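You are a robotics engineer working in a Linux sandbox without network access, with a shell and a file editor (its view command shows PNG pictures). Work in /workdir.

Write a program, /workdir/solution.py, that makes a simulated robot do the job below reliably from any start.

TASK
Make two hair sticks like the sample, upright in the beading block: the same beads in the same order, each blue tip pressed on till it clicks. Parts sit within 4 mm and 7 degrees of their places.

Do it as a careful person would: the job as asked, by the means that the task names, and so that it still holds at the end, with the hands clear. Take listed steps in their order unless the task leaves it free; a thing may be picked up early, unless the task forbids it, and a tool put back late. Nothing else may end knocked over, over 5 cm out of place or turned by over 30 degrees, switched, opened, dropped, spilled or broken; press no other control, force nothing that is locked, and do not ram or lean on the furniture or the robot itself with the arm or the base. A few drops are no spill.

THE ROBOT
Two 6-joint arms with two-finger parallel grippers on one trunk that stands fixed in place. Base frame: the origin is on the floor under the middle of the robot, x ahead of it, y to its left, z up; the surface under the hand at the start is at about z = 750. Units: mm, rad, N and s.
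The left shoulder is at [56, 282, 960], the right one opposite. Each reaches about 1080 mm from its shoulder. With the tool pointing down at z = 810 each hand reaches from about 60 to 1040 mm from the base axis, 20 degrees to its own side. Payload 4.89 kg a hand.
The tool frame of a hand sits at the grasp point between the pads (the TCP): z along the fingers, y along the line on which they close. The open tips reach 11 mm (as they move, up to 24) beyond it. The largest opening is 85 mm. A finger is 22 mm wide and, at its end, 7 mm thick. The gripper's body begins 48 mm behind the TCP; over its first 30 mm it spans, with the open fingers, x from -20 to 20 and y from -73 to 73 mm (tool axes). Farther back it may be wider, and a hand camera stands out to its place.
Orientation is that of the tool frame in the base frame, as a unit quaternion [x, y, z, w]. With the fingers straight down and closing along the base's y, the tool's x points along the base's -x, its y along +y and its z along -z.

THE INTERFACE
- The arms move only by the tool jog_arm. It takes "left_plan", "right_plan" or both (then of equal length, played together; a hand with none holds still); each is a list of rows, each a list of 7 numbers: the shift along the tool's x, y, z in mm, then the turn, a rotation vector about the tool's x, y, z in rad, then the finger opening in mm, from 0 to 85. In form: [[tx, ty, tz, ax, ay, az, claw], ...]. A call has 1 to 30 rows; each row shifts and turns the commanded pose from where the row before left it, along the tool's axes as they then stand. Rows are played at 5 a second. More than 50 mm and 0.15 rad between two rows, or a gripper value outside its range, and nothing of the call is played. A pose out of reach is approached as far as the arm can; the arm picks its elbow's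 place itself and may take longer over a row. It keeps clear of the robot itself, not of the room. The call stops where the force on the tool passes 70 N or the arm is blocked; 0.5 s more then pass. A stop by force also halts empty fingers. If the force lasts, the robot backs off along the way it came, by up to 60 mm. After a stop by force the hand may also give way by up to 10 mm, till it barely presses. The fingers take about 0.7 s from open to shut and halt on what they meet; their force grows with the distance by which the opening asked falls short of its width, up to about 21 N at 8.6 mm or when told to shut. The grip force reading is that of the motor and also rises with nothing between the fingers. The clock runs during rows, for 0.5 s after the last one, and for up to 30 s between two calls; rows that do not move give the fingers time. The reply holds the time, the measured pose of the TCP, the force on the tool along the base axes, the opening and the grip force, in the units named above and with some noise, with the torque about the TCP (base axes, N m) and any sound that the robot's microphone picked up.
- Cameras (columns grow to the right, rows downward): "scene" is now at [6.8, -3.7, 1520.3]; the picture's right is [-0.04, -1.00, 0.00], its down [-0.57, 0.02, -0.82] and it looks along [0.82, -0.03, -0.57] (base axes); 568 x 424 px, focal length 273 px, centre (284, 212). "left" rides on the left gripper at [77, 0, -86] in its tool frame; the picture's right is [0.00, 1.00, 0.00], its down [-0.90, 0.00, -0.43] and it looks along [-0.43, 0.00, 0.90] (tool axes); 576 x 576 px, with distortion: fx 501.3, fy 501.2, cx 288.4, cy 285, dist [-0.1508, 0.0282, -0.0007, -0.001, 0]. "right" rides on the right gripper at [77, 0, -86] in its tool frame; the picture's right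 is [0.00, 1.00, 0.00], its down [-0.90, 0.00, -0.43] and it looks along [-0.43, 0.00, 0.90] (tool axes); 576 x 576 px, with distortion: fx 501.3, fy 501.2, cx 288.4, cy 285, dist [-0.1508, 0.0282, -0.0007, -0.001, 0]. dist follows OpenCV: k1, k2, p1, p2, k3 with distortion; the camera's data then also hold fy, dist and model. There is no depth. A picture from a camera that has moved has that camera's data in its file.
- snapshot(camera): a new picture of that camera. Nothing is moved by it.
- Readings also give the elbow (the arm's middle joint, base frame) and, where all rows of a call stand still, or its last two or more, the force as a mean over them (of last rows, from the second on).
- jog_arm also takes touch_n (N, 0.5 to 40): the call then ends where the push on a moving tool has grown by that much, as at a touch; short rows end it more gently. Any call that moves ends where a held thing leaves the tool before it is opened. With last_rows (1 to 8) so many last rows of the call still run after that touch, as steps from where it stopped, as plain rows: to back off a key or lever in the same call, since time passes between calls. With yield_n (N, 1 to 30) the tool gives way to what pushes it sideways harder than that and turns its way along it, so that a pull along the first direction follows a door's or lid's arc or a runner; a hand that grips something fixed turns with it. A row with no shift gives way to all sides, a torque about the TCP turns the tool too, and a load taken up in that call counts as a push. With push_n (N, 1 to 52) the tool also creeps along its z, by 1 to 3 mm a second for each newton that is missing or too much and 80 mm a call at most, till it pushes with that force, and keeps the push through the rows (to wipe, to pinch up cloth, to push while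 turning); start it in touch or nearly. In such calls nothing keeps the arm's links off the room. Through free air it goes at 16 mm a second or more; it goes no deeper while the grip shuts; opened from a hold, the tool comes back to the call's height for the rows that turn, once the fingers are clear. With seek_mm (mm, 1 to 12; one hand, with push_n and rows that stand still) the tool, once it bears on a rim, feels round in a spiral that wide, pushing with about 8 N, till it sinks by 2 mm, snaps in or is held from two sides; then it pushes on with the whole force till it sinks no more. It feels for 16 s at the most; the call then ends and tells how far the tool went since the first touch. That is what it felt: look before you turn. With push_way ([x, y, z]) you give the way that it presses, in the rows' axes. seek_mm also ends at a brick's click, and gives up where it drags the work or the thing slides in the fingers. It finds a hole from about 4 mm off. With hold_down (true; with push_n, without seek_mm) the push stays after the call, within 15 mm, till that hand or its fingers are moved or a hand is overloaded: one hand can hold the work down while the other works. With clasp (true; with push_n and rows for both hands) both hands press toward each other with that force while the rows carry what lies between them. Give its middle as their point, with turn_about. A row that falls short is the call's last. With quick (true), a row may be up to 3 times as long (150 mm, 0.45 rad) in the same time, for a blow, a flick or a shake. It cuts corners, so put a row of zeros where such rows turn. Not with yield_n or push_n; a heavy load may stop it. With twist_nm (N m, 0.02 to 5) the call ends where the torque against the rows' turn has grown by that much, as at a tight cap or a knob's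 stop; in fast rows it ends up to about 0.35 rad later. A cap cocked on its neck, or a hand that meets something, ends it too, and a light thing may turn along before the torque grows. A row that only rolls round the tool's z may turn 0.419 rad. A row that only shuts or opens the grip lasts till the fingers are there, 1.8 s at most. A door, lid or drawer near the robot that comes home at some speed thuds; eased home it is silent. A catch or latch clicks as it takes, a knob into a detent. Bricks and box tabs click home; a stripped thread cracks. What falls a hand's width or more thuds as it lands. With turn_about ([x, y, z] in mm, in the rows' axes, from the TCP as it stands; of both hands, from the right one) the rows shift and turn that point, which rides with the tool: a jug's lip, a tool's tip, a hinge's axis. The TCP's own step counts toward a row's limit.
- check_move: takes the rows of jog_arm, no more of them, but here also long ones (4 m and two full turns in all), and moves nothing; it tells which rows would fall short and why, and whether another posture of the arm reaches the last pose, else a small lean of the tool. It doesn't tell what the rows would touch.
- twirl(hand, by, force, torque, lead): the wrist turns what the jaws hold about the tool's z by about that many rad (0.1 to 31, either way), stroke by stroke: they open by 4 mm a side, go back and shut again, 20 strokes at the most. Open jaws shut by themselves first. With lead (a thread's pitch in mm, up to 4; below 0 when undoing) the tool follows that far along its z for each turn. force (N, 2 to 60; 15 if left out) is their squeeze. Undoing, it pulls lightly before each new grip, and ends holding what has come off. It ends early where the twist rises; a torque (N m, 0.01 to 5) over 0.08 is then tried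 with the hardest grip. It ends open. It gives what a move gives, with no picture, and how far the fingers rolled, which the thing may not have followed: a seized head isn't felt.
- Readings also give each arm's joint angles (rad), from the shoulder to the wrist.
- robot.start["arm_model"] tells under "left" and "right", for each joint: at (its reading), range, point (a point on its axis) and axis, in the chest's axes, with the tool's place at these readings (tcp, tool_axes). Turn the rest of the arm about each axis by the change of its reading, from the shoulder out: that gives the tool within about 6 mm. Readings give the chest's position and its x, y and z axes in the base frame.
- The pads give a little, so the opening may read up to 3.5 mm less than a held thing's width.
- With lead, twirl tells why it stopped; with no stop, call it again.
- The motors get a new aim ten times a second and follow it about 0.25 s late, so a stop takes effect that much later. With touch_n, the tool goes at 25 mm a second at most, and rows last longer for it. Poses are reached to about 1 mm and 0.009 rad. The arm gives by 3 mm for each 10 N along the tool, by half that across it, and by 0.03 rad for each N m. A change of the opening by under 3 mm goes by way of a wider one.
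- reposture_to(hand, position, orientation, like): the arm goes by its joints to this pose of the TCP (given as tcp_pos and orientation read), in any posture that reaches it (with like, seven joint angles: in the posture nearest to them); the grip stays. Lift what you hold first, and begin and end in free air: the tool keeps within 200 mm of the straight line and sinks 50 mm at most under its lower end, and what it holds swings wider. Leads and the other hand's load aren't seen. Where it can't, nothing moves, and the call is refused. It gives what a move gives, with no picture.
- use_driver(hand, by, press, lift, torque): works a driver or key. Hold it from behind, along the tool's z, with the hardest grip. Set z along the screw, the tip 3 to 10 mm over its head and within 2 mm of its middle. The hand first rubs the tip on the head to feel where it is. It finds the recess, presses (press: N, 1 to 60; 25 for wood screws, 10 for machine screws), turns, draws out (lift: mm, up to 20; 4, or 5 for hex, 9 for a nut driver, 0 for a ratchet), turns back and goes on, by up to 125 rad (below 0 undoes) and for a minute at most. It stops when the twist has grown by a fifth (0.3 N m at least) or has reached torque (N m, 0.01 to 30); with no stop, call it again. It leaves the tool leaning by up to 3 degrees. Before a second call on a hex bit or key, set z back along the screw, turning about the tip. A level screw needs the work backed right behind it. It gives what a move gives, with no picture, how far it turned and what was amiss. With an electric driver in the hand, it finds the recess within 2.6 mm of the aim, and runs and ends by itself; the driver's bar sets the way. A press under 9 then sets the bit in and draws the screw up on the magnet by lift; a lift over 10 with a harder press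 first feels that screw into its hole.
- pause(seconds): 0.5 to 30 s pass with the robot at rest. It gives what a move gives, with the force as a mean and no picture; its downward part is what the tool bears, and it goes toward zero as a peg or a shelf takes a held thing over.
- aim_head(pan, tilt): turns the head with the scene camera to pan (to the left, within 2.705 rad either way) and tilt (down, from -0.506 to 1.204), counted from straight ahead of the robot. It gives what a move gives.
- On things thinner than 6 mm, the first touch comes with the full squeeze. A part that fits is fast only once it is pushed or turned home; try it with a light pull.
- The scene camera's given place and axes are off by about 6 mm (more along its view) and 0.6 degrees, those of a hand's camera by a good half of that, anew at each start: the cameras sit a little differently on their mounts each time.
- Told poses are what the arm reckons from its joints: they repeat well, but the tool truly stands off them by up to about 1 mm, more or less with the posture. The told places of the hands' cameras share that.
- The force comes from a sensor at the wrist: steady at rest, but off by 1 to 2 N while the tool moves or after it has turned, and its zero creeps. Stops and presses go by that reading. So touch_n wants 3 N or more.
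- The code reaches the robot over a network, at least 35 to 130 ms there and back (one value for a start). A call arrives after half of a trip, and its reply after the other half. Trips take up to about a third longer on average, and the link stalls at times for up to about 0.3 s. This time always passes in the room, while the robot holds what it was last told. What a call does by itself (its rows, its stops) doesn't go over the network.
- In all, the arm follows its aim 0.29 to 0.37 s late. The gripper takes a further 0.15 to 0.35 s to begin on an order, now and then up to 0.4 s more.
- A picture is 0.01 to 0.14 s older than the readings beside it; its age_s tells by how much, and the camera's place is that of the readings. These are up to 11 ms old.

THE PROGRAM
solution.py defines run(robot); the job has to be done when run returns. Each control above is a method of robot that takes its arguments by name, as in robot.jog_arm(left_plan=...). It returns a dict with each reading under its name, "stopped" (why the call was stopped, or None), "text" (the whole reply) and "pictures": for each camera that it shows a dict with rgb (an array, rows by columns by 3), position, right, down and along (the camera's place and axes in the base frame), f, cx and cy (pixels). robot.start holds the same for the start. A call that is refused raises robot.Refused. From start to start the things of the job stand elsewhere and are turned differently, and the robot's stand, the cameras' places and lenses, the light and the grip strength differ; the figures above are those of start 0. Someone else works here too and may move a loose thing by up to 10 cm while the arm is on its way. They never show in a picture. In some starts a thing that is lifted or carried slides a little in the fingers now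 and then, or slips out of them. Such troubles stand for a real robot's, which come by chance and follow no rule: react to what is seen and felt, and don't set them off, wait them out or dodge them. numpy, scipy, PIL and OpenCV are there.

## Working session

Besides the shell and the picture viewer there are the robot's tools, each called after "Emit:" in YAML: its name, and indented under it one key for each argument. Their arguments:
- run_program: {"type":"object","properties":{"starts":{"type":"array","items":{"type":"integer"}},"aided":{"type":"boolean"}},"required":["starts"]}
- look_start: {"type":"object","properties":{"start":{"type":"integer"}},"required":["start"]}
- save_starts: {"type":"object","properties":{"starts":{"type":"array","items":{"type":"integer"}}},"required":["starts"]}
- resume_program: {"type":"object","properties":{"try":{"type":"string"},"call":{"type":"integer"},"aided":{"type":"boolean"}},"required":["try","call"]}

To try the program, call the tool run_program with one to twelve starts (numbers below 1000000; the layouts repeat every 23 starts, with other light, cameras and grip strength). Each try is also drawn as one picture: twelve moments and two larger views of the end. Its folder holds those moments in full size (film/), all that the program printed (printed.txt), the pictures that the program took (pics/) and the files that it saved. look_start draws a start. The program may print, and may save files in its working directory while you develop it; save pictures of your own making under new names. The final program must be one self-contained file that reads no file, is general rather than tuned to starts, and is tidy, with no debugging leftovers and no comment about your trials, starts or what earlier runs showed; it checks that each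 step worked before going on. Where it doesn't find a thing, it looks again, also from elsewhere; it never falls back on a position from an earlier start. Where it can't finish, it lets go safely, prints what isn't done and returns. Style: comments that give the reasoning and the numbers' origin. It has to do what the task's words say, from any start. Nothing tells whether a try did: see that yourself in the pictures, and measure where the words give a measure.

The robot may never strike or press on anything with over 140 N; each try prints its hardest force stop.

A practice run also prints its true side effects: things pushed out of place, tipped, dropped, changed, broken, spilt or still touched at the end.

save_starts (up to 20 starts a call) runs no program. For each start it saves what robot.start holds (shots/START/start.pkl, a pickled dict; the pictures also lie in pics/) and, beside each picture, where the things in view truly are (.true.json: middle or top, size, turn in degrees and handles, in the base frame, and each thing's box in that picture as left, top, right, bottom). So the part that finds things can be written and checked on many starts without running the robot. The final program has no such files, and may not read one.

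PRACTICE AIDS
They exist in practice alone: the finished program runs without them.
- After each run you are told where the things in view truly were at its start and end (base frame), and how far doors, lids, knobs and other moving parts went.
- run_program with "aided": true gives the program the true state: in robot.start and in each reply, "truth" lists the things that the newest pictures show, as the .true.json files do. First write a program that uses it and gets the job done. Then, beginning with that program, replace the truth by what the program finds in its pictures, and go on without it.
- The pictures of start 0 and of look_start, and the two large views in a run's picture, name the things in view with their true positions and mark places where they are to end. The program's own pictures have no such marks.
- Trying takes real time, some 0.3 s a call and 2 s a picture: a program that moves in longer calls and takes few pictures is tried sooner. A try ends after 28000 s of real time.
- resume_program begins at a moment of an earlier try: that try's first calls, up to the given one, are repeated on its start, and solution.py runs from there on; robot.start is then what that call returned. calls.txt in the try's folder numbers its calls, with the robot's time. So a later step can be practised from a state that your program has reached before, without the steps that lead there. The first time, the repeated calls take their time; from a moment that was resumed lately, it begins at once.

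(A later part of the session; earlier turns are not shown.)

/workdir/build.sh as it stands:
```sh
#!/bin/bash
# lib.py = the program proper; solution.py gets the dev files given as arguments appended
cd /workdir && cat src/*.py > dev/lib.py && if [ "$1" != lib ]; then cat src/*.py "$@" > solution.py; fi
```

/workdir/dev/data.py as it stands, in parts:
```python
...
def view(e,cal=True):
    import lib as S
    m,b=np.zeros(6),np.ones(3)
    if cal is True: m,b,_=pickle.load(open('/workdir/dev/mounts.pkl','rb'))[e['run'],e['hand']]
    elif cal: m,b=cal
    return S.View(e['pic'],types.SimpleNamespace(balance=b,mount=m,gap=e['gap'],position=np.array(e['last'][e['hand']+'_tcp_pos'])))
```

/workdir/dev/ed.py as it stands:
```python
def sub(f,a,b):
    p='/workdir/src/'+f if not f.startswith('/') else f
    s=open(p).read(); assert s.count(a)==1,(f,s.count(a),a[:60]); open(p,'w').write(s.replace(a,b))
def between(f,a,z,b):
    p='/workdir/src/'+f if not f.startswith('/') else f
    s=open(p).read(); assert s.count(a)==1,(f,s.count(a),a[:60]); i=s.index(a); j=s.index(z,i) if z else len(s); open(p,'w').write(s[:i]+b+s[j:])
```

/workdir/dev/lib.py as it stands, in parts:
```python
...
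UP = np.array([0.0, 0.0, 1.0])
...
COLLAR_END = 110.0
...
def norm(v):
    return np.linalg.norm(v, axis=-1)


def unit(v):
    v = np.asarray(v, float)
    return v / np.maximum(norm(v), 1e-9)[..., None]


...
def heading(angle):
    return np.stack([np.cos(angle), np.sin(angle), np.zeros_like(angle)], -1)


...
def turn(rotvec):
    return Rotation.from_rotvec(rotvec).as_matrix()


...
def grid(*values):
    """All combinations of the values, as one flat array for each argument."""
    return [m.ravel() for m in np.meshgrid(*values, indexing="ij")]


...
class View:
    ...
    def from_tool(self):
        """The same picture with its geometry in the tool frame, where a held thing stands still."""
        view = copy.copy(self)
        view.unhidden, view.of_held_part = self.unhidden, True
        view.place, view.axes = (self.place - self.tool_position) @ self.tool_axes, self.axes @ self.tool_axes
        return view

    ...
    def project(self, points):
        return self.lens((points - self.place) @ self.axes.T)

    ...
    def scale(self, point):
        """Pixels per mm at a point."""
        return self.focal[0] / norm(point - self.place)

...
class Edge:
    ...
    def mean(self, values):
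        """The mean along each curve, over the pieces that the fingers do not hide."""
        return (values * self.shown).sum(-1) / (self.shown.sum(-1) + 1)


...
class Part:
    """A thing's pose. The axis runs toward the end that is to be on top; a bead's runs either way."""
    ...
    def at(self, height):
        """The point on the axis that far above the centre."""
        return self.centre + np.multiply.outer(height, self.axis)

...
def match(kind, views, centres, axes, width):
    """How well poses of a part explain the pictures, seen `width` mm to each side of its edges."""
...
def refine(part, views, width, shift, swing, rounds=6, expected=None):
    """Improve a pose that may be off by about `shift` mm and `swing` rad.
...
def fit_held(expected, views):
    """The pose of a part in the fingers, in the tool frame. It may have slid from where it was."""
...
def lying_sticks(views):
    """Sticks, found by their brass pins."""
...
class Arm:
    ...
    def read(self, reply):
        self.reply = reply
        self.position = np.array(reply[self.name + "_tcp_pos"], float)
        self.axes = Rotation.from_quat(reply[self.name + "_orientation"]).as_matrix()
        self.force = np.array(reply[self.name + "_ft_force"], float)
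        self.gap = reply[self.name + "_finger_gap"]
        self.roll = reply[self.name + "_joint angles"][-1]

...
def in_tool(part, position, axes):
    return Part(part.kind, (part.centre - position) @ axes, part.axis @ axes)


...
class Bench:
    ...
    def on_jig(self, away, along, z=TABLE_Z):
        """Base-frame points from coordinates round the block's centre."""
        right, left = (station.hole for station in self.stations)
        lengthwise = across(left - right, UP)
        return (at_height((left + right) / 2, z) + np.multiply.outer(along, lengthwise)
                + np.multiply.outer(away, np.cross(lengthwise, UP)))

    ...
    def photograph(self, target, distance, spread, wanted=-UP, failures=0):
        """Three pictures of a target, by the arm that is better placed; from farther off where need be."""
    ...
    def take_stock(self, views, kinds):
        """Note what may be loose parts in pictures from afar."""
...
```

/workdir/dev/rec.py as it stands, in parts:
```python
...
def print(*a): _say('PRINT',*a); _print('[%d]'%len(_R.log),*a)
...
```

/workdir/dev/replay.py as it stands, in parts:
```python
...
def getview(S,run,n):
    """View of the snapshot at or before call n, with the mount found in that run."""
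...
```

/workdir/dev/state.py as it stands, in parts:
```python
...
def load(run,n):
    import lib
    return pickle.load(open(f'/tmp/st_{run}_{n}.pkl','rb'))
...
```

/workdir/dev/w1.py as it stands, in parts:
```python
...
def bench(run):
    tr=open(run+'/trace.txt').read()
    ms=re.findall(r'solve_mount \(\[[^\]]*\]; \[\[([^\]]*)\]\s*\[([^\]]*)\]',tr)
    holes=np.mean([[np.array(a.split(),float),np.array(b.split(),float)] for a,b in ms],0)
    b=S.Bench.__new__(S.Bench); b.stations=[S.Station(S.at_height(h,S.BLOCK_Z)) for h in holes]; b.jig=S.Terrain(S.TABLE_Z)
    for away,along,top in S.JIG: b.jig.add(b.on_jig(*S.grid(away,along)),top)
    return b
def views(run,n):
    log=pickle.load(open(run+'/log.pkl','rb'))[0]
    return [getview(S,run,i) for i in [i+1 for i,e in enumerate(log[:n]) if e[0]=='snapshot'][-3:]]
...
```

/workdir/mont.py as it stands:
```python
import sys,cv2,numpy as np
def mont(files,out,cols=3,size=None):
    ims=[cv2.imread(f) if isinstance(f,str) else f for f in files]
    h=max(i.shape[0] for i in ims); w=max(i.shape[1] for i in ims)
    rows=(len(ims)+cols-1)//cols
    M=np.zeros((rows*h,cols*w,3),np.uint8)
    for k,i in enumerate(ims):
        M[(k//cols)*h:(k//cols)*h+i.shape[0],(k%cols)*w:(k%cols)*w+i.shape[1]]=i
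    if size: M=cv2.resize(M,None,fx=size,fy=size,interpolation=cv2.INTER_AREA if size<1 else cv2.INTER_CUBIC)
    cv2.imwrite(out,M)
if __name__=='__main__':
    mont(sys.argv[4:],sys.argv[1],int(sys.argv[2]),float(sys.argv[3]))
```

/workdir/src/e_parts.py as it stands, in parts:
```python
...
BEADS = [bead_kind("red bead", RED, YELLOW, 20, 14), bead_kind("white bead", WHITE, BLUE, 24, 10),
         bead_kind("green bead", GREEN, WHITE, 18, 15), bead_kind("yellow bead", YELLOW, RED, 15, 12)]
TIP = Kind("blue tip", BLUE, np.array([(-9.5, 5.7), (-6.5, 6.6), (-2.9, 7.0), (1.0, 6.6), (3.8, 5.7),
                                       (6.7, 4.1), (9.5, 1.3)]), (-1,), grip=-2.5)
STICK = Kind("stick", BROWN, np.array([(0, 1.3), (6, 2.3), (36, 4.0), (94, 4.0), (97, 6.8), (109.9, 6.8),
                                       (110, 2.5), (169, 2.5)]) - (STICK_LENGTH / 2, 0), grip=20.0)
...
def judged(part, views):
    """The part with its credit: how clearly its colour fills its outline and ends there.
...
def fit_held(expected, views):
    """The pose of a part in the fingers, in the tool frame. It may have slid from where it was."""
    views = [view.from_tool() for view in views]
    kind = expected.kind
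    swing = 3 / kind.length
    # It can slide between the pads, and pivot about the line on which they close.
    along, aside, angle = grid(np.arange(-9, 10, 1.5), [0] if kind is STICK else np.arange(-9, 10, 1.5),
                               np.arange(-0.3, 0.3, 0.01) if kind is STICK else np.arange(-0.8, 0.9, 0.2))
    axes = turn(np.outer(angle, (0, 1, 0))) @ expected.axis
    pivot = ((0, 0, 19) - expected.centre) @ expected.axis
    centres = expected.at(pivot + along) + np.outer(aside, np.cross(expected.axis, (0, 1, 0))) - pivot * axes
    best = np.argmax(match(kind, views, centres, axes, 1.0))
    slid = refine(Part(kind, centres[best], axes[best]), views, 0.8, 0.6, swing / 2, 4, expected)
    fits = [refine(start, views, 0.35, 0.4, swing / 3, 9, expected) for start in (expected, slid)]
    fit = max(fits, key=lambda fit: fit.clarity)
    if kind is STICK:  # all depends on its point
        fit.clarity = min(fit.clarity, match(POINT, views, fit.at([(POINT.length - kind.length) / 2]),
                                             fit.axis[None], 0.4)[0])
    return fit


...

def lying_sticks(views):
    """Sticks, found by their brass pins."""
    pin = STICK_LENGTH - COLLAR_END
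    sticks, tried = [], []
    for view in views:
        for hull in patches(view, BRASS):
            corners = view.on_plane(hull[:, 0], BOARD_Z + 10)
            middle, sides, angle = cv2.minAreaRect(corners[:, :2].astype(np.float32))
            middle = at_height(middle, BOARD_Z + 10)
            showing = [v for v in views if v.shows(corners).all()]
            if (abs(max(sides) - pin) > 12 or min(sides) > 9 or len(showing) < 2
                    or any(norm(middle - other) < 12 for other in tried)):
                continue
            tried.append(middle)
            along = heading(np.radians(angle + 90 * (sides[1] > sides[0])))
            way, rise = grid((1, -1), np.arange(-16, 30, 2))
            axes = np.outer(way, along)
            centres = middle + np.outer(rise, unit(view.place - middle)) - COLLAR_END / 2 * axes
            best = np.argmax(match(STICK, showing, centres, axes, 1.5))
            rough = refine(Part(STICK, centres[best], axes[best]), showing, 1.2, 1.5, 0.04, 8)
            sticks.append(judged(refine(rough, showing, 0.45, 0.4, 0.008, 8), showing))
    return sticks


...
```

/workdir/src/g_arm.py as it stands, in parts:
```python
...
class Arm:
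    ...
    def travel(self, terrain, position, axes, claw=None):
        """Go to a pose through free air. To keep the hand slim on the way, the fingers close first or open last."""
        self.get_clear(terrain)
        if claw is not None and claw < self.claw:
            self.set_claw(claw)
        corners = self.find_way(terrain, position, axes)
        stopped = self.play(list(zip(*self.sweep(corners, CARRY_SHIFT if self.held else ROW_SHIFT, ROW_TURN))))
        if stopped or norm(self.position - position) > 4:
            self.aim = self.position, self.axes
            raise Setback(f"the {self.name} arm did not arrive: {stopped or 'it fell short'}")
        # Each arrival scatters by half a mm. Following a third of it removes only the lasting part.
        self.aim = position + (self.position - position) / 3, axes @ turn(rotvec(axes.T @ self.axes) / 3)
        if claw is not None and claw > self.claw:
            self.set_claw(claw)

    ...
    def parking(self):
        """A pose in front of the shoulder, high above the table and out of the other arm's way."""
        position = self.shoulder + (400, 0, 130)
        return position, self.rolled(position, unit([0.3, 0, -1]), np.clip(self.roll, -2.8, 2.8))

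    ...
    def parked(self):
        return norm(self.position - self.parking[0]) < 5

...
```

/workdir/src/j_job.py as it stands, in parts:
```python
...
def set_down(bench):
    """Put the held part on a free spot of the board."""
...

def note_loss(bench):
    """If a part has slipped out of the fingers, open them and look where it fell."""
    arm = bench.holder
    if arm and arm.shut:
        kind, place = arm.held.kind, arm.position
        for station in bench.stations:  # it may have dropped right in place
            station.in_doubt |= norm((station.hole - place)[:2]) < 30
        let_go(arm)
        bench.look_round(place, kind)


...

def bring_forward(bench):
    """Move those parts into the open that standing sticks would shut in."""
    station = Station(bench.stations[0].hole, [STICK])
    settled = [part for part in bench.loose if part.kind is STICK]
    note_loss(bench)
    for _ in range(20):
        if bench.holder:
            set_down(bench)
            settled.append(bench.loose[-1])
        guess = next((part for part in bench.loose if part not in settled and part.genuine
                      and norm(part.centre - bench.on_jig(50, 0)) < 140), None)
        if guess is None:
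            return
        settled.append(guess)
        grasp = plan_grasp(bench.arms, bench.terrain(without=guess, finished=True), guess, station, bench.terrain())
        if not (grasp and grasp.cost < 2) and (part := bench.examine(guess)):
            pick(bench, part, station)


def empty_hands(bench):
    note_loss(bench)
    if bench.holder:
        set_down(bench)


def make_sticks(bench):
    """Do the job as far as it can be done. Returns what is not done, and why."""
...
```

```bash
cd /workdir; cat > /tmp/t.py <<'E'
import sys; sys.path.insert(0,'/workdir/dev')
from w1 import *
from mont import mont
np.set_printoptions(precision=2,suppress=True,linewidth=200); ims=[]
for r,n,c,a in (('020_start151',150,(745,-50,773.6),(0,-1,0)),('022_start213',172,(745,-50,773.6),(0,-1,0)),('023_start241',129,(745,50,773.6),(0,-1,0)),('023_start234',148,(745,150,773.6),(0,-1,0)),('022_start208',204,(770.7,102,764.3),(.02,-1,.04))):
    run='/workdir/runs/'+r; v=views(run,n)
    t=S.refine(S.Part(S.STICK,np.array(c,float),S.unit(a)),v,.8,.8,.01,8); t=S.refine(t,v,.45,.4,.008,8)
    print(r,'true',t.centre,t.axis,round(t.clarity,2),S.match(S.STICK,v,t.centre[None],t.axis[None],1.2))
    for p in S.lying_sticks(v): print('     got',p.centre,p.axis,round(p.clarity,2),S.match(S.STICK,v,p.centre[None],p.axis[None],1.2))
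    if r[-3:] in('241','213'):
        for x in v: ims.append(cv2.resize(x.rgb.clip(0,255).astype(np.uint8)[:,:,::-1],None,fx=.45,fy=.45))
mont(ims,'/tmp/m.png',6)
E
python3 /tmp/t.py
```

```text
020_start151 true [745.   -49.3  774.53] [-0. -1.  0.] 2.03 [2.46]
     got [745.67 -48.84 766.25] [-0.01 -0.99  0.12] 1.35 [1.8]
022_start213 true [744.54 -49.07 773.71] [ 0. -1.  0.] 1.87 [2.41]
     got [745.27 -48.59 766.67] [-0.   -0.99  0.1 ] 1.23 [1.77]
023_start241 true [744.52  50.69 773.36] [ 0.01 -1.   -0.  ] 1.74 [2.36]
     got [745.33  51.07 765.46] [ 0.   -0.99  0.12] 1.3 [1.81]
023_start234 true [744.56 151.   773.49] [-0. -1. -0.] 1.51 [2.03]
     got [744.72 150.98 771.3 ] [-0.01 -1.    0.03] 1.45 [2.06]
022_start208 true [769.52 100.86 764.05] [-0.   -1.    0.03] 1.3 [1.9]
     got [770.63 101.18 775.62] [-0.02 -0.99 -0.1 ] 1.03 [1.52]
     got [694.37 100.71 773.91] [-0.01 -1.   -0.01] 1.45 [1.93]
     got [770.04 158.42 754.59] [ 0.1  -0.99  0.02] 0.54 [1.05]
```

View /tmp/m.png

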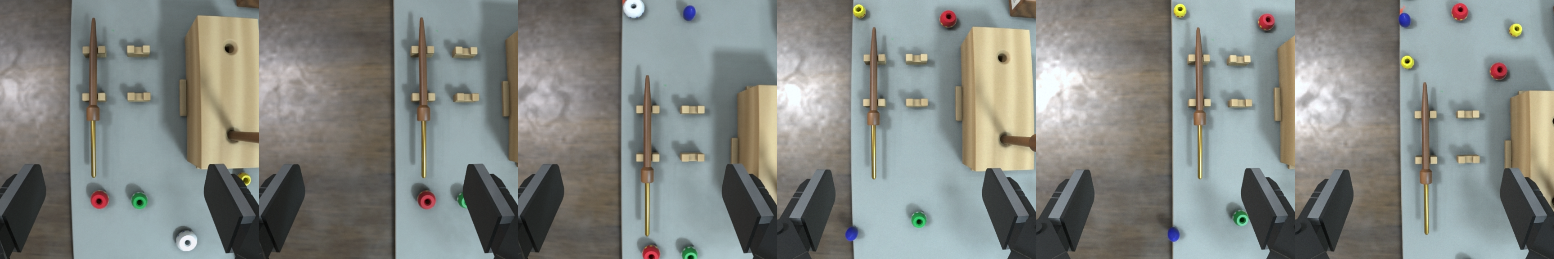

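```bash
cd /workdir/dev; cat > /tmp/e.py <<'E'
from ed import *
f='../src/e_parts.py'
between(f,"            along = heading(np.radians(angle + 90 * (sides[1] > sides[0])))\n","    return sticks\n",
"""            sticks.append(fit_lying_stick(showing, middle, unit(view.place - middle),
                                          np.radians(angle + 90 * (sides[1] > sides[0]))))
""")
sub(f,"def lying_sticks(views):",'''def fit_lying_stick(views, middle, sight, bearing):
    """The stick whose pin has its middle somewhere on a line of sight, and lies along a bearing."""
    way, swerve, rise = grid((0, np.pi), (-0.02, 0, 0.02), np.arange(-16, 30, 2))
    fits = []
    for slope in np.linspace(-0.15, 0.15, 7):  # each is followed up, or the point may be taken for its shadow
        axes = unit(heading(bearing + way + swerve) + slope * UP)
        centres = middle + np.outer(rise, sight) - COLLAR_END / 2 * axes
        best = np.argmax(match(STICK, views, centres, axes, 1.5))
        fits.append(refine(Part(STICK, centres[best], axes[best]), views, 1.2, 1.5, 0.02, 5))
    rough = max(fits, key=lambda fit: fit.clarity)
    return judged(refine(refine(rough, views, 0.8, 0.8, 0.01), views, 0.45, 0.4, 0.008), views)


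def lying_sticks(views):''')
E
cat ed.py; PYTHONPATH=. python3 /tmp/e.py; cd ..; sed -n '/^def lying_sticks/,/^def loose_parts/p' src/e_parts.py | tail -12; ./build.sh lib
cat > /tmp/ts.py <<'E'
import sys,time; sys.path.insert(0,'/workdir/dev')
from w1 import *
np.set_printoptions(precision=2,suppress=True,linewidth=200)
V=lambda s:np.array([float(x) for x in s.strip('[]').split()]); Z=[]; T=[]
for run in sorted(glob.glob('/workdir/runs/02*'))[int(sys.argv[1])::2]:
    for l in open(run+'/trace.txt').read().splitlines():
        if 'examine stick' in l:
            w=re.findall(r'\[[-0-9. ]+\]',l); n=int(w[0][1:-1]); c,a=V(w[1]),V(w[2]); cl=float(re.search(r'cl=(\S+)',l).group(1)); v=views(run,n); t=time.time()
            ps=[p for p in S.lying_sticks(v) if S.norm(p.centre-c)<20]; T.append(time.time()-t)
            if not ps: print(run[-12:],n,'NONE'); continue
            p=max(ps,key=lambda p:p.clarity)
            if abs(p.axis[2])<.02 and p.centre[2]>769: Z.append((c[2],p.centre[2]))
            if abs(p.clarity-cl)>.12 or S.norm(p.centre-c)>2 or not p.genuine: print(run[-12:],n,c,a,cl,'->',p.centre,p.axis,round(p.clarity,2),p.genuine)
print(len(Z),np.mean(Z,0),np.std(Z,0),np.mean(T))
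E
python3 /tmp/ts.py 0 > /tmp/z1.txt & python3 /tmp/ts.py 1 > /tmp/z2.txt; wait; cat /tmp/z1.txt /tmp/z2.txt
```

```text
def sub(f,a,b):
    p='/workdir/src/'+f if not f.startswith('/') else f
    s=open(p).read(); assert s.count(a)==1,(f,s.count(a),a[:60]); open(p,'w').write(s.replace(a,b))
def between(f,a,z,b):
    p='/workdir/src/'+f if not f.startswith('/') else f
    s=open(p).read(); assert s.count(a)==1,(f,s.count(a),a[:60]); i=s.index(a); j=s.index(z,i) if z else len(s); open(p,'w').write(s[:i]+b+s[j:])
            middle = at_height(middle, BOARD_Z + 10)
            showing = [v for v in views if v.shows(corners).all()]
            if (abs(max(sides) - pin) > 12 or min(sides) > 9 or len(showing) < 2
                    or any(norm(middle - other) < 12 for other in tried)):
                continue
            tried.append(middle)
            sticks.append(fit_lying_stick(showing, middle, unit(view.place - middle),
                                          np.radians(angle + 90 * (sides[1] > sides[0]))))
    return sticks


def loose_parts(kind, views, jig, thorough):
022_start208 204 [770.63 101.18 775.62] [-0.02 -0.99 -0.1 ] 1.03 -> [769.52 100.83 764.05] [-0.   -1.    0.03] 1.3 True
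48 [773.27 773.23] [0.75 0.78] 4.873957153094017
020_start151 150 [745.67 -48.84 766.25] [-0.01 -0.99  0.12] 1.35 -> [745.   -49.31 774.49] [-0. -1.  0.] 2.03 True
022_start213 172 [745.27 -48.59 766.67] [-0.   -0.99  0.1 ] 1.23 -> [744.54 -49.11 773.7 ] [ 0. -1.  0.] 1.87 True
023_start241 129 [745.33  51.07 765.46] [ 0.   -0.99  0.12] 1.3 -> [744.52  50.72 773.35] [ 0.01 -1.   -0.  ] 1.74 True
50 [773.21 773.66] [1.91 0.66] 4.893960842379817
```

```bash
cd /workdir; cat > /tmp/t.py <<'E'
import sys; sys.path.insert(0,'/workdir/dev')
from w1 import *
np.set_printoptions(precision=2,suppress=True,linewidth=200)
run='/workdir/runs/023_start241'; log=pickle.load(open(run+'/log.pkl','rb'))[0]; d=log[134][3]
true=S.in_tool(S.Part(S.STICK,np.array([745,50.3,773.6]),np.array([0,-1.,0])),np.array(d['right_tcp_pos']),S.Rotation.from_quat(d['right_orientation']).as_matrix()); true.centre[1]=0
print(true.centre,true.axis,true.at(20.))
for n in (137,145,154):
    v=getview(S,run,n); t=v.from_tool(); f=S.fit_held(true,[v]); e=S.Part(S.STICK,np.array((15.75,0,34.3)),S.unit((-.74,0,-.67))); g=S.fit_held(e,[v])
    for p in (f,g):
        pt=p.at([(6-169)/2]); 
        print(n,p.centre,p.axis,'cl',round(p.clarity,2),[round(S.match(S.STICK,[t],p.centre[None],p.axis[None],w)[0],2) for w in (1,.35)],'point',[round(S.match(S.POINT,[t],pt,p.axis[None],w)[0],2) for w in (1,.4)],t.project(p.at(-84.5)),'mm->px',t.scale(pt[0]),t.scale(p.at(84.5)))
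E
python3 /tmp/t.py
```

```text
[20.69  0.   27.81] [-0.83  0.   -0.56] [ 4.1   0.05 16.63]
137 [20.63  0.05 27.97] [-0.83  0.02 -0.55] cl 1.82 [np.float64(2.21), np.float64(1.83)] point [np.float64(2.94), np.float64(2.62)] [283.42  16.6 ] mm->px 3.100620046950728 3.4031845289576057
137 [16.04 -0.07 34.17] [-0.74  0.   -0.67] cl 1.11 [np.float64(1.64), np.float64(1.21)] point [np.float64(1.29), np.float64(1.11)] [289.16  59.02] mm->px 2.825937399108965 3.5147473333581476
145 [20.7   0.03 27.81] [-0.83  0.02 -0.55] cl 1.55 [np.float64(2.06), np.float64(1.55)] point [np.float64(2.41), np.float64(2.01)] [284.27  16.33] mm->px 3.103318901653588 3.4069028300360706
145 [16.17  0.31 33.93] [-0.74  0.01 -0.67] cl 0.99 [np.float64(1.79), np.float64(1.21)] point [np.float64(1.38), np.float64(0.99)] [289.11  58.99] mm->px 2.8276254681315365 3.5246033837848363
154 [20.68  0.03 27.86] [-0.83  0.02 -0.55] cl 1.54 [np.float64(2.1), np.float64(1.55)] point [np.float64(2.44), np.float64(1.91)] [284.58  15.85] mm->px 3.1062043145024156 3.400735584612237
154 [16.19  0.33 33.91] [-0.74  0.01 -0.67] cl 1.02 [np.float64(1.84), np.float64(1.25)] point [np.float64(1.41), np.float64(1.02)] [289.32  58.22] mm->px 2.8320341631616177 3.517077247240211
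```

```bash
cd /workdir/dev; cat > /tmp/e.py <<'E'
from ed import *
f='../src/e_parts.py'
between(f,"    along, aside, angle = grid(np.arange(-9, 10, 1.5), [0] if kind is STICK","    pivot = ((0, 0, 19)",
"""    slides = np.arange(-9, 10, 1.5)
    if kind is STICK:  # its point is so far out that even the pads' give shows
        along, aside, angle, askew = grid(slides, [0], np.arange(-0.3, 0.3, 0.01), (-0.016, 0, 0.016))
    else:
        along, aside, angle, askew = grid(slides, slides, np.arange(-0.8, 0.9, 0.2), [0])
    axes = unit(turn(np.outer(angle, (0, 1, 0))) @ expected.axis + np.outer(askew, (0, 1, 0)))
""")
f='../src/j_job.py'
sub(f,"""    note_loss(bench)
    for _ in range(20):
""","""    behind = bench.on_jig(50, 30)
    empty_hands(bench)
    if bench.setbacks:  # what was moved or dropped may have come to lie just there
        bench.take_stock(bench.photograph(behind, 370, 35), BEADS + [TIP])
    for _ in range(20):
""")
sub(f,"""                      and norm(part.centre - bench.on_jig(50, 0)) < 140), None)""","""                      and norm(part.centre - behind) < 160), None)""")
sub(f,'''def empty_hands(bench):
    note_loss(bench)
    if bench.holder:
        set_down(bench)


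''','')
sub(f,'''def bring_forward(bench):''','''def empty_hands(bench):
    note_loss(bench)
    if bench.holder:
        set_down(bench)


def bring_forward(bench):''')
f='../src/g_arm.py'
sub(f,"if stopped or norm(self.position - position) > 4:","if stopped or norm(self.position - position) > 7:")
sub(f,"return norm(self.position - self.parking[0]) < 5","return norm(self.position - self.parking[0]) < 8")
E
PYTHONPATH=. python3 /tmp/e.py; cd ..; ./build.sh lib; python3 /tmp/t.py | cut -c1-70
cat > /tmp/th.py <<'E'
import sys,time; sys.path.insert(0,'/workdir/dev')
from w1 import *
np.set_printoptions(precision=2,suppress=True,linewidth=200)
V=lambda s:np.array([float(x) for x in s.strip('[]').split()]); P=[]; D=[]
for run in sorted(glob.glob('/workdir/runs/02[123]*'))[int(sys.argv[1])::2]:
    for l in open(run+'/trace.txt').read().splitlines():
        w=re.findall(r'\[[-0-9. ]+\]',l)
        if 'plan_grasp' in l and 'held' in l: ea=V(w[5])
        if ' pick gap' in l: ec=V(w[1]); first=True
        if 'fit_held stick' in l:
            n=int(w[0][1:-1]); c,a=V(w[1]),V(w[2]); cl=float(re.search(r'cl=(\S+)',l).group(1)); v=views(run,n)[-1]
            p=S.fit_held(S.Part(S.STICK,ec,S.unit(ea)),[v]); pt=S.match(S.POINT,[v.from_tool()],p.at([-81.5]),p.axis[None],.4)[0]
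            d=S.norm(p.at(-84.5)-(c-84.5*S.unit(a))); D.append(d); P.append(pt)
            if d>2.2 or pt<1.4: print(run[-12:],n,first,c,a,cl,'->',p.centre,p.axis,round(p.clarity,2),round(pt,2))
            if not first: ec,ea=c,a
            first=False
print(len(D),np.percentile(D,[50,90,99]),np.percentile(P,[1,5,25,50]))
E
python3 /tmp/th.py 0 > /tmp/z1.txt & python3 /tmp/th.py 1 > /tmp/z2.txt; wait; cat /tmp/z1.txt /tmp/z2.txt
```

```text
[20.69  0.   27.81] [-0.83  0.   -0.56] [ 4.1   0.05 16.63]
137 [20.67  0.05 27.91] [-0.83  0.02 -0.56] cl 1.82 [np.float64(2.21),
137 [17.69 -0.09 32.34] [-0.87  0.02 -0.5 ] cl 1.58 [np.float64(2.23),
145 [20.65  0.04 27.88] [-0.83  0.02 -0.55] cl 1.55 [np.float64(2.06),
145 [17.42 -0.06 32.64] [-0.87  0.02 -0.49] cl 1.37 [np.float64(2.12),
154 [20.72  0.04 27.81] [-0.83  0.02 -0.55] cl 1.54 [np.float64(2.1), 
154 [16.46  0.02 33.83] [-0.89  0.02 -0.46] cl 1.38 [np.float64(2.16),
021_start197 202 True [24.05  0.15 18.47] [-1.    0.   -0.02] 0.0 -> [24.05  0.16 18.35] [-1.   -0.   -0.01] 0.0 0.0
021_start197 203 False [23.99  0.15 18.43] [-1.   -0.   -0.01] 0.0 -> [24.    0.15 18.5 ] [-1.   -0.   -0.02] 0.0 0.0
022_start208 188 True [-39.57  -0.43  25.97] [ 1.   -0.   -0.09] 0.0 -> [-45.5    0.65  30.88] [ 0.98 -0.02 -0.21] 0.7 1.61
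022_start208 189 False [-39.42  -0.44  26.16] [ 1.   -0.   -0.08] 0.0 -> [-45.69   0.66  31.06] [ 0.98 -0.02 -0.21] 0.65 1.57
022_start208 248 True [-44.39   0.09  22.17] [ 1.   -0.01 -0.  ] 0.0 -> [-39.57   0.67  31.11] [ 0.99 -0.02 -0.16] 0.6 1.48
022_start208 249 False [-43.47   0.06  22.18] [ 1.   -0.01  0.02] 0.0 -> [-39.57   0.7   30.66] [ 0.98 -0.02 -0.17] 0.62 1.54
022_start219 157 True [13.94  0.05 33.23] [-0.7  -0.01 -0.72] 1.45 -> [14.65  0.09 34.82] [-0.69 -0.01 -0.72] 1.45 2.28
120 [ 0.34  0.62 22.36] [0.28 1.6  2.39 2.64]
022_start209 153 True [13.73 -0.12 34.42] [-0.65 -0.01 -0.76] 1.24 -> [13.73 -0.13 34.45] [-0.65 -0.01 -0.76] 1.24 1.38
022_start213 184 False [13.31 -0.3  33.21] [-0.72 -0.   -0.7 ] 0.97 -> [14.95 -0.45 30.9 ] [-0.82  0.   -0.58] 1.25 1.55
023_start241 137 True [16.05 -0.08 34.14] [-0.74  0.   -0.67] 1.11 -> [17.08 -0.07 33.26] [-0.87  0.02 -0.48] 1.61 2.61
023_start241 142 False [16.12  0.28 34.03] [-0.74  0.01 -0.67] 0.9 -> [17.82 -0.07 32.  ] [-0.87  0.02 -0.5 ] 1.51 2.14
023_start241 145 False [16.36  0.3  33.67] [-0.74  0.01 -0.67] 1.01 -> [16.7   0.01 33.53] [-0.88  0.02 -0.48] 1.4 1.93
023_start241 151 False [16.52  0.31 33.44] [-0.74  0.01 -0.67] 1.08 -> [17.79 -0.04 32.05] [-0.87  0.02 -0.5 ] 1.43 1.89
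023_start241 154 False [16.74  0.29 33.14] [-0.74  0.01 -0.67] 1.06 -> [17.83 -0.05 32.19] [-0.87  0.02 -0.5 ] 1.37 1.8
023_start241 157 False [17.03  0.27 32.67] [-0.75  0.01 -0.66] 1.05 -> [16.97  0.27 32.74] [-0.75  0.01 -0.67] 1.05 1.05
120 [ 0.34  0.53 20.46] [1.41 1.89 2.45 2.62]
```

```bash
cd /workdir/dev; cat > /tmp/e.py <<'E'
from ed import *
f='../src/j_job.py'
sub(f,"behind = bench.on_jig(50, 30)","behind = bench.on_jig(50, 0)")
sub(f,"norm(part.centre - behind) < 160","norm(part.centre - behind) < 140")
E
PYTHONPATH=. python3 /tmp/e.py; cd ..; sed -n '/^def bring_forward/,/^def make_sticks/p' src/j_job.py; sed -n '/^class Part/,/^def outline/p' src/e_parts.py | sed -n '1,48p'; python3 - <<'E'
import glob,re,numpy as np
V=lambda s:np.array([float(x) for x in s.strip('[]').split()]); N=0
for run in sorted(glob.glob('/workdir/runs/02[23]*')):
    tr=open(run+'/trace.txt').read()
    ms=re.findall(r'solve_mount \(\[[^\]]*\]; \[\[([^\]]*)\]\s*\[([^\]]*)\]',tr); h=np.mean([[V(a),V(b)] for a,b in ms],(0,1)); o=[]
    for l in tr.splitlines():
        m=re.match(r'   (\w+) \w* ?c=(\[.*?\]).*cl=(\S+) cr=(\S+)',l)
        if m and m.group(1)!='stick':
            c=V(m.group(2))-h; cl,cr=float(m.group(3)),float(m.group(4))
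            if np.hypot(c[0]-50,c[1])<140 and (cr<.45 or cl<1.8): o.append(f'{m.group(1)}({c[0]:.0f},{c[1]:.0f}) {cl}/{cr}')
    print(run[-3:],*o)
E
```

```text
def bring_forward(bench):
    """Move those parts into the open that standing sticks would shut in."""
    station = Station(bench.stations[0].hole, [STICK])
    settled = [part for part in bench.loose if part.kind is STICK]
    behind = bench.on_jig(50, 0)
    empty_hands(bench)
    if bench.setbacks:  # what was moved or dropped may have come to lie just there
        bench.take_stock(bench.photograph(behind, 370, 35), BEADS + [TIP])
    for _ in range(20):
        if bench.holder:
            set_down(bench)
            settled.append(bench.loose[-1])
        guess = next((part for part in bench.loose if part not in settled and part.genuine
                      and norm(part.centre - behind) < 140), None)
        if guess is None:
            return
        settled.append(guess)
        grasp = plan_grasp(bench.arms, bench.terrain(without=guess, finished=True), guess, station, bench.terrain())
        if not (grasp and grasp.cost < 2) and (part := bench.examine(guess)):
            pick(bench, part, station)


def make_sticks(bench):
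class Part:
    """A thing's pose. The axis runs toward the end that is to be on top; a bead's runs either way."""
    kind: Kind
    centre: np.ndarray
    axis: np.ndarray
    clarity: float = 0.0  # see match
    credit: float = 0.0  # see judged
    hollowness: float = 0.0  # see bore_shown
    tried: tuple = ()  # the lines along which the fingers have tried to close on it where it lies

    @property
    def promise(self):
        """How sure it is that this is a part. Much is white, so a white bead must show its bore or dots too."""
        doubt = 1.8 - 2.4 * self.hollowness if self.kind.colour is WHITE else 0.6  # the clarity of look-alikes
        return (self.clarity - doubt) * np.clip(self.credit, 0, 0.6)

    @property
    def genuine(self):
        """In close pictures beads and tips promise 0.35 to 1.8, sticks 0.3 to 0.7."""
        return self.promise > 0.19

    def overlaps(self, other):
        """Whether two sightings are of the same thing. Sticks go by their pins, which are seen best."""
        height, within = (COLLAR_END / 2, 25) if self.kind is STICK else (0, 13)
        return self.kind is other.kind and norm((self.at(height) - other.at(height))[:2]) < within

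    def at(self, height):
        """The point on the axis that far above the centre."""
        return self.centre + np.multiply.outer(height, self.axis)

    @property
    def surface(self):
        """Points all over the part."""
        heights = np.linspace(-0.5, 0.5, int(self.kind.length / 2.5) + 1) * self.kind.length
        radii = np.interp(heights, *self.kind.profile.T)
        return circle(self.at(heights), self.axis, radii[:, None, None], 16).reshape(-1, 3)

    @property
    def bottom(self):
        return self.centre[2] - self.kind.extent(self.axis, -UP)

    @property
    def top(self):
        return self.centre[2] + self.kind.extent(self.axis, UP)


def outline(kind, view, centres, axes):
208
209
212
213 white(165,57) 0.82/0.2
214
217
219
222
223
224
227
228
230
233
234
238
239 white(165,55) 1.16/0.31
241
242
243
244
248
249
252
```

```bash
cd /workdir/dev; cat > /tmp/e.py <<'E'
from ed import *
f='../src/j_job.py'
sub(f,"""        guess = next((part for part in bench.loose if part not in settled and part.genuine
                      and norm(part.centre - behind) < 140), None)
""","""        guess = next((part for part in bench.loose if part not in settled and norm(part.centre - behind) < 140), None)
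""")
E
PYTHONPATH=. python3 /tmp/e.py; cd ..; ./build.sh lib; ./build.sh dev/rec.py; awk 'length>120' src/*.py; python3 -c "import solution"
```

```text
(no output)
```

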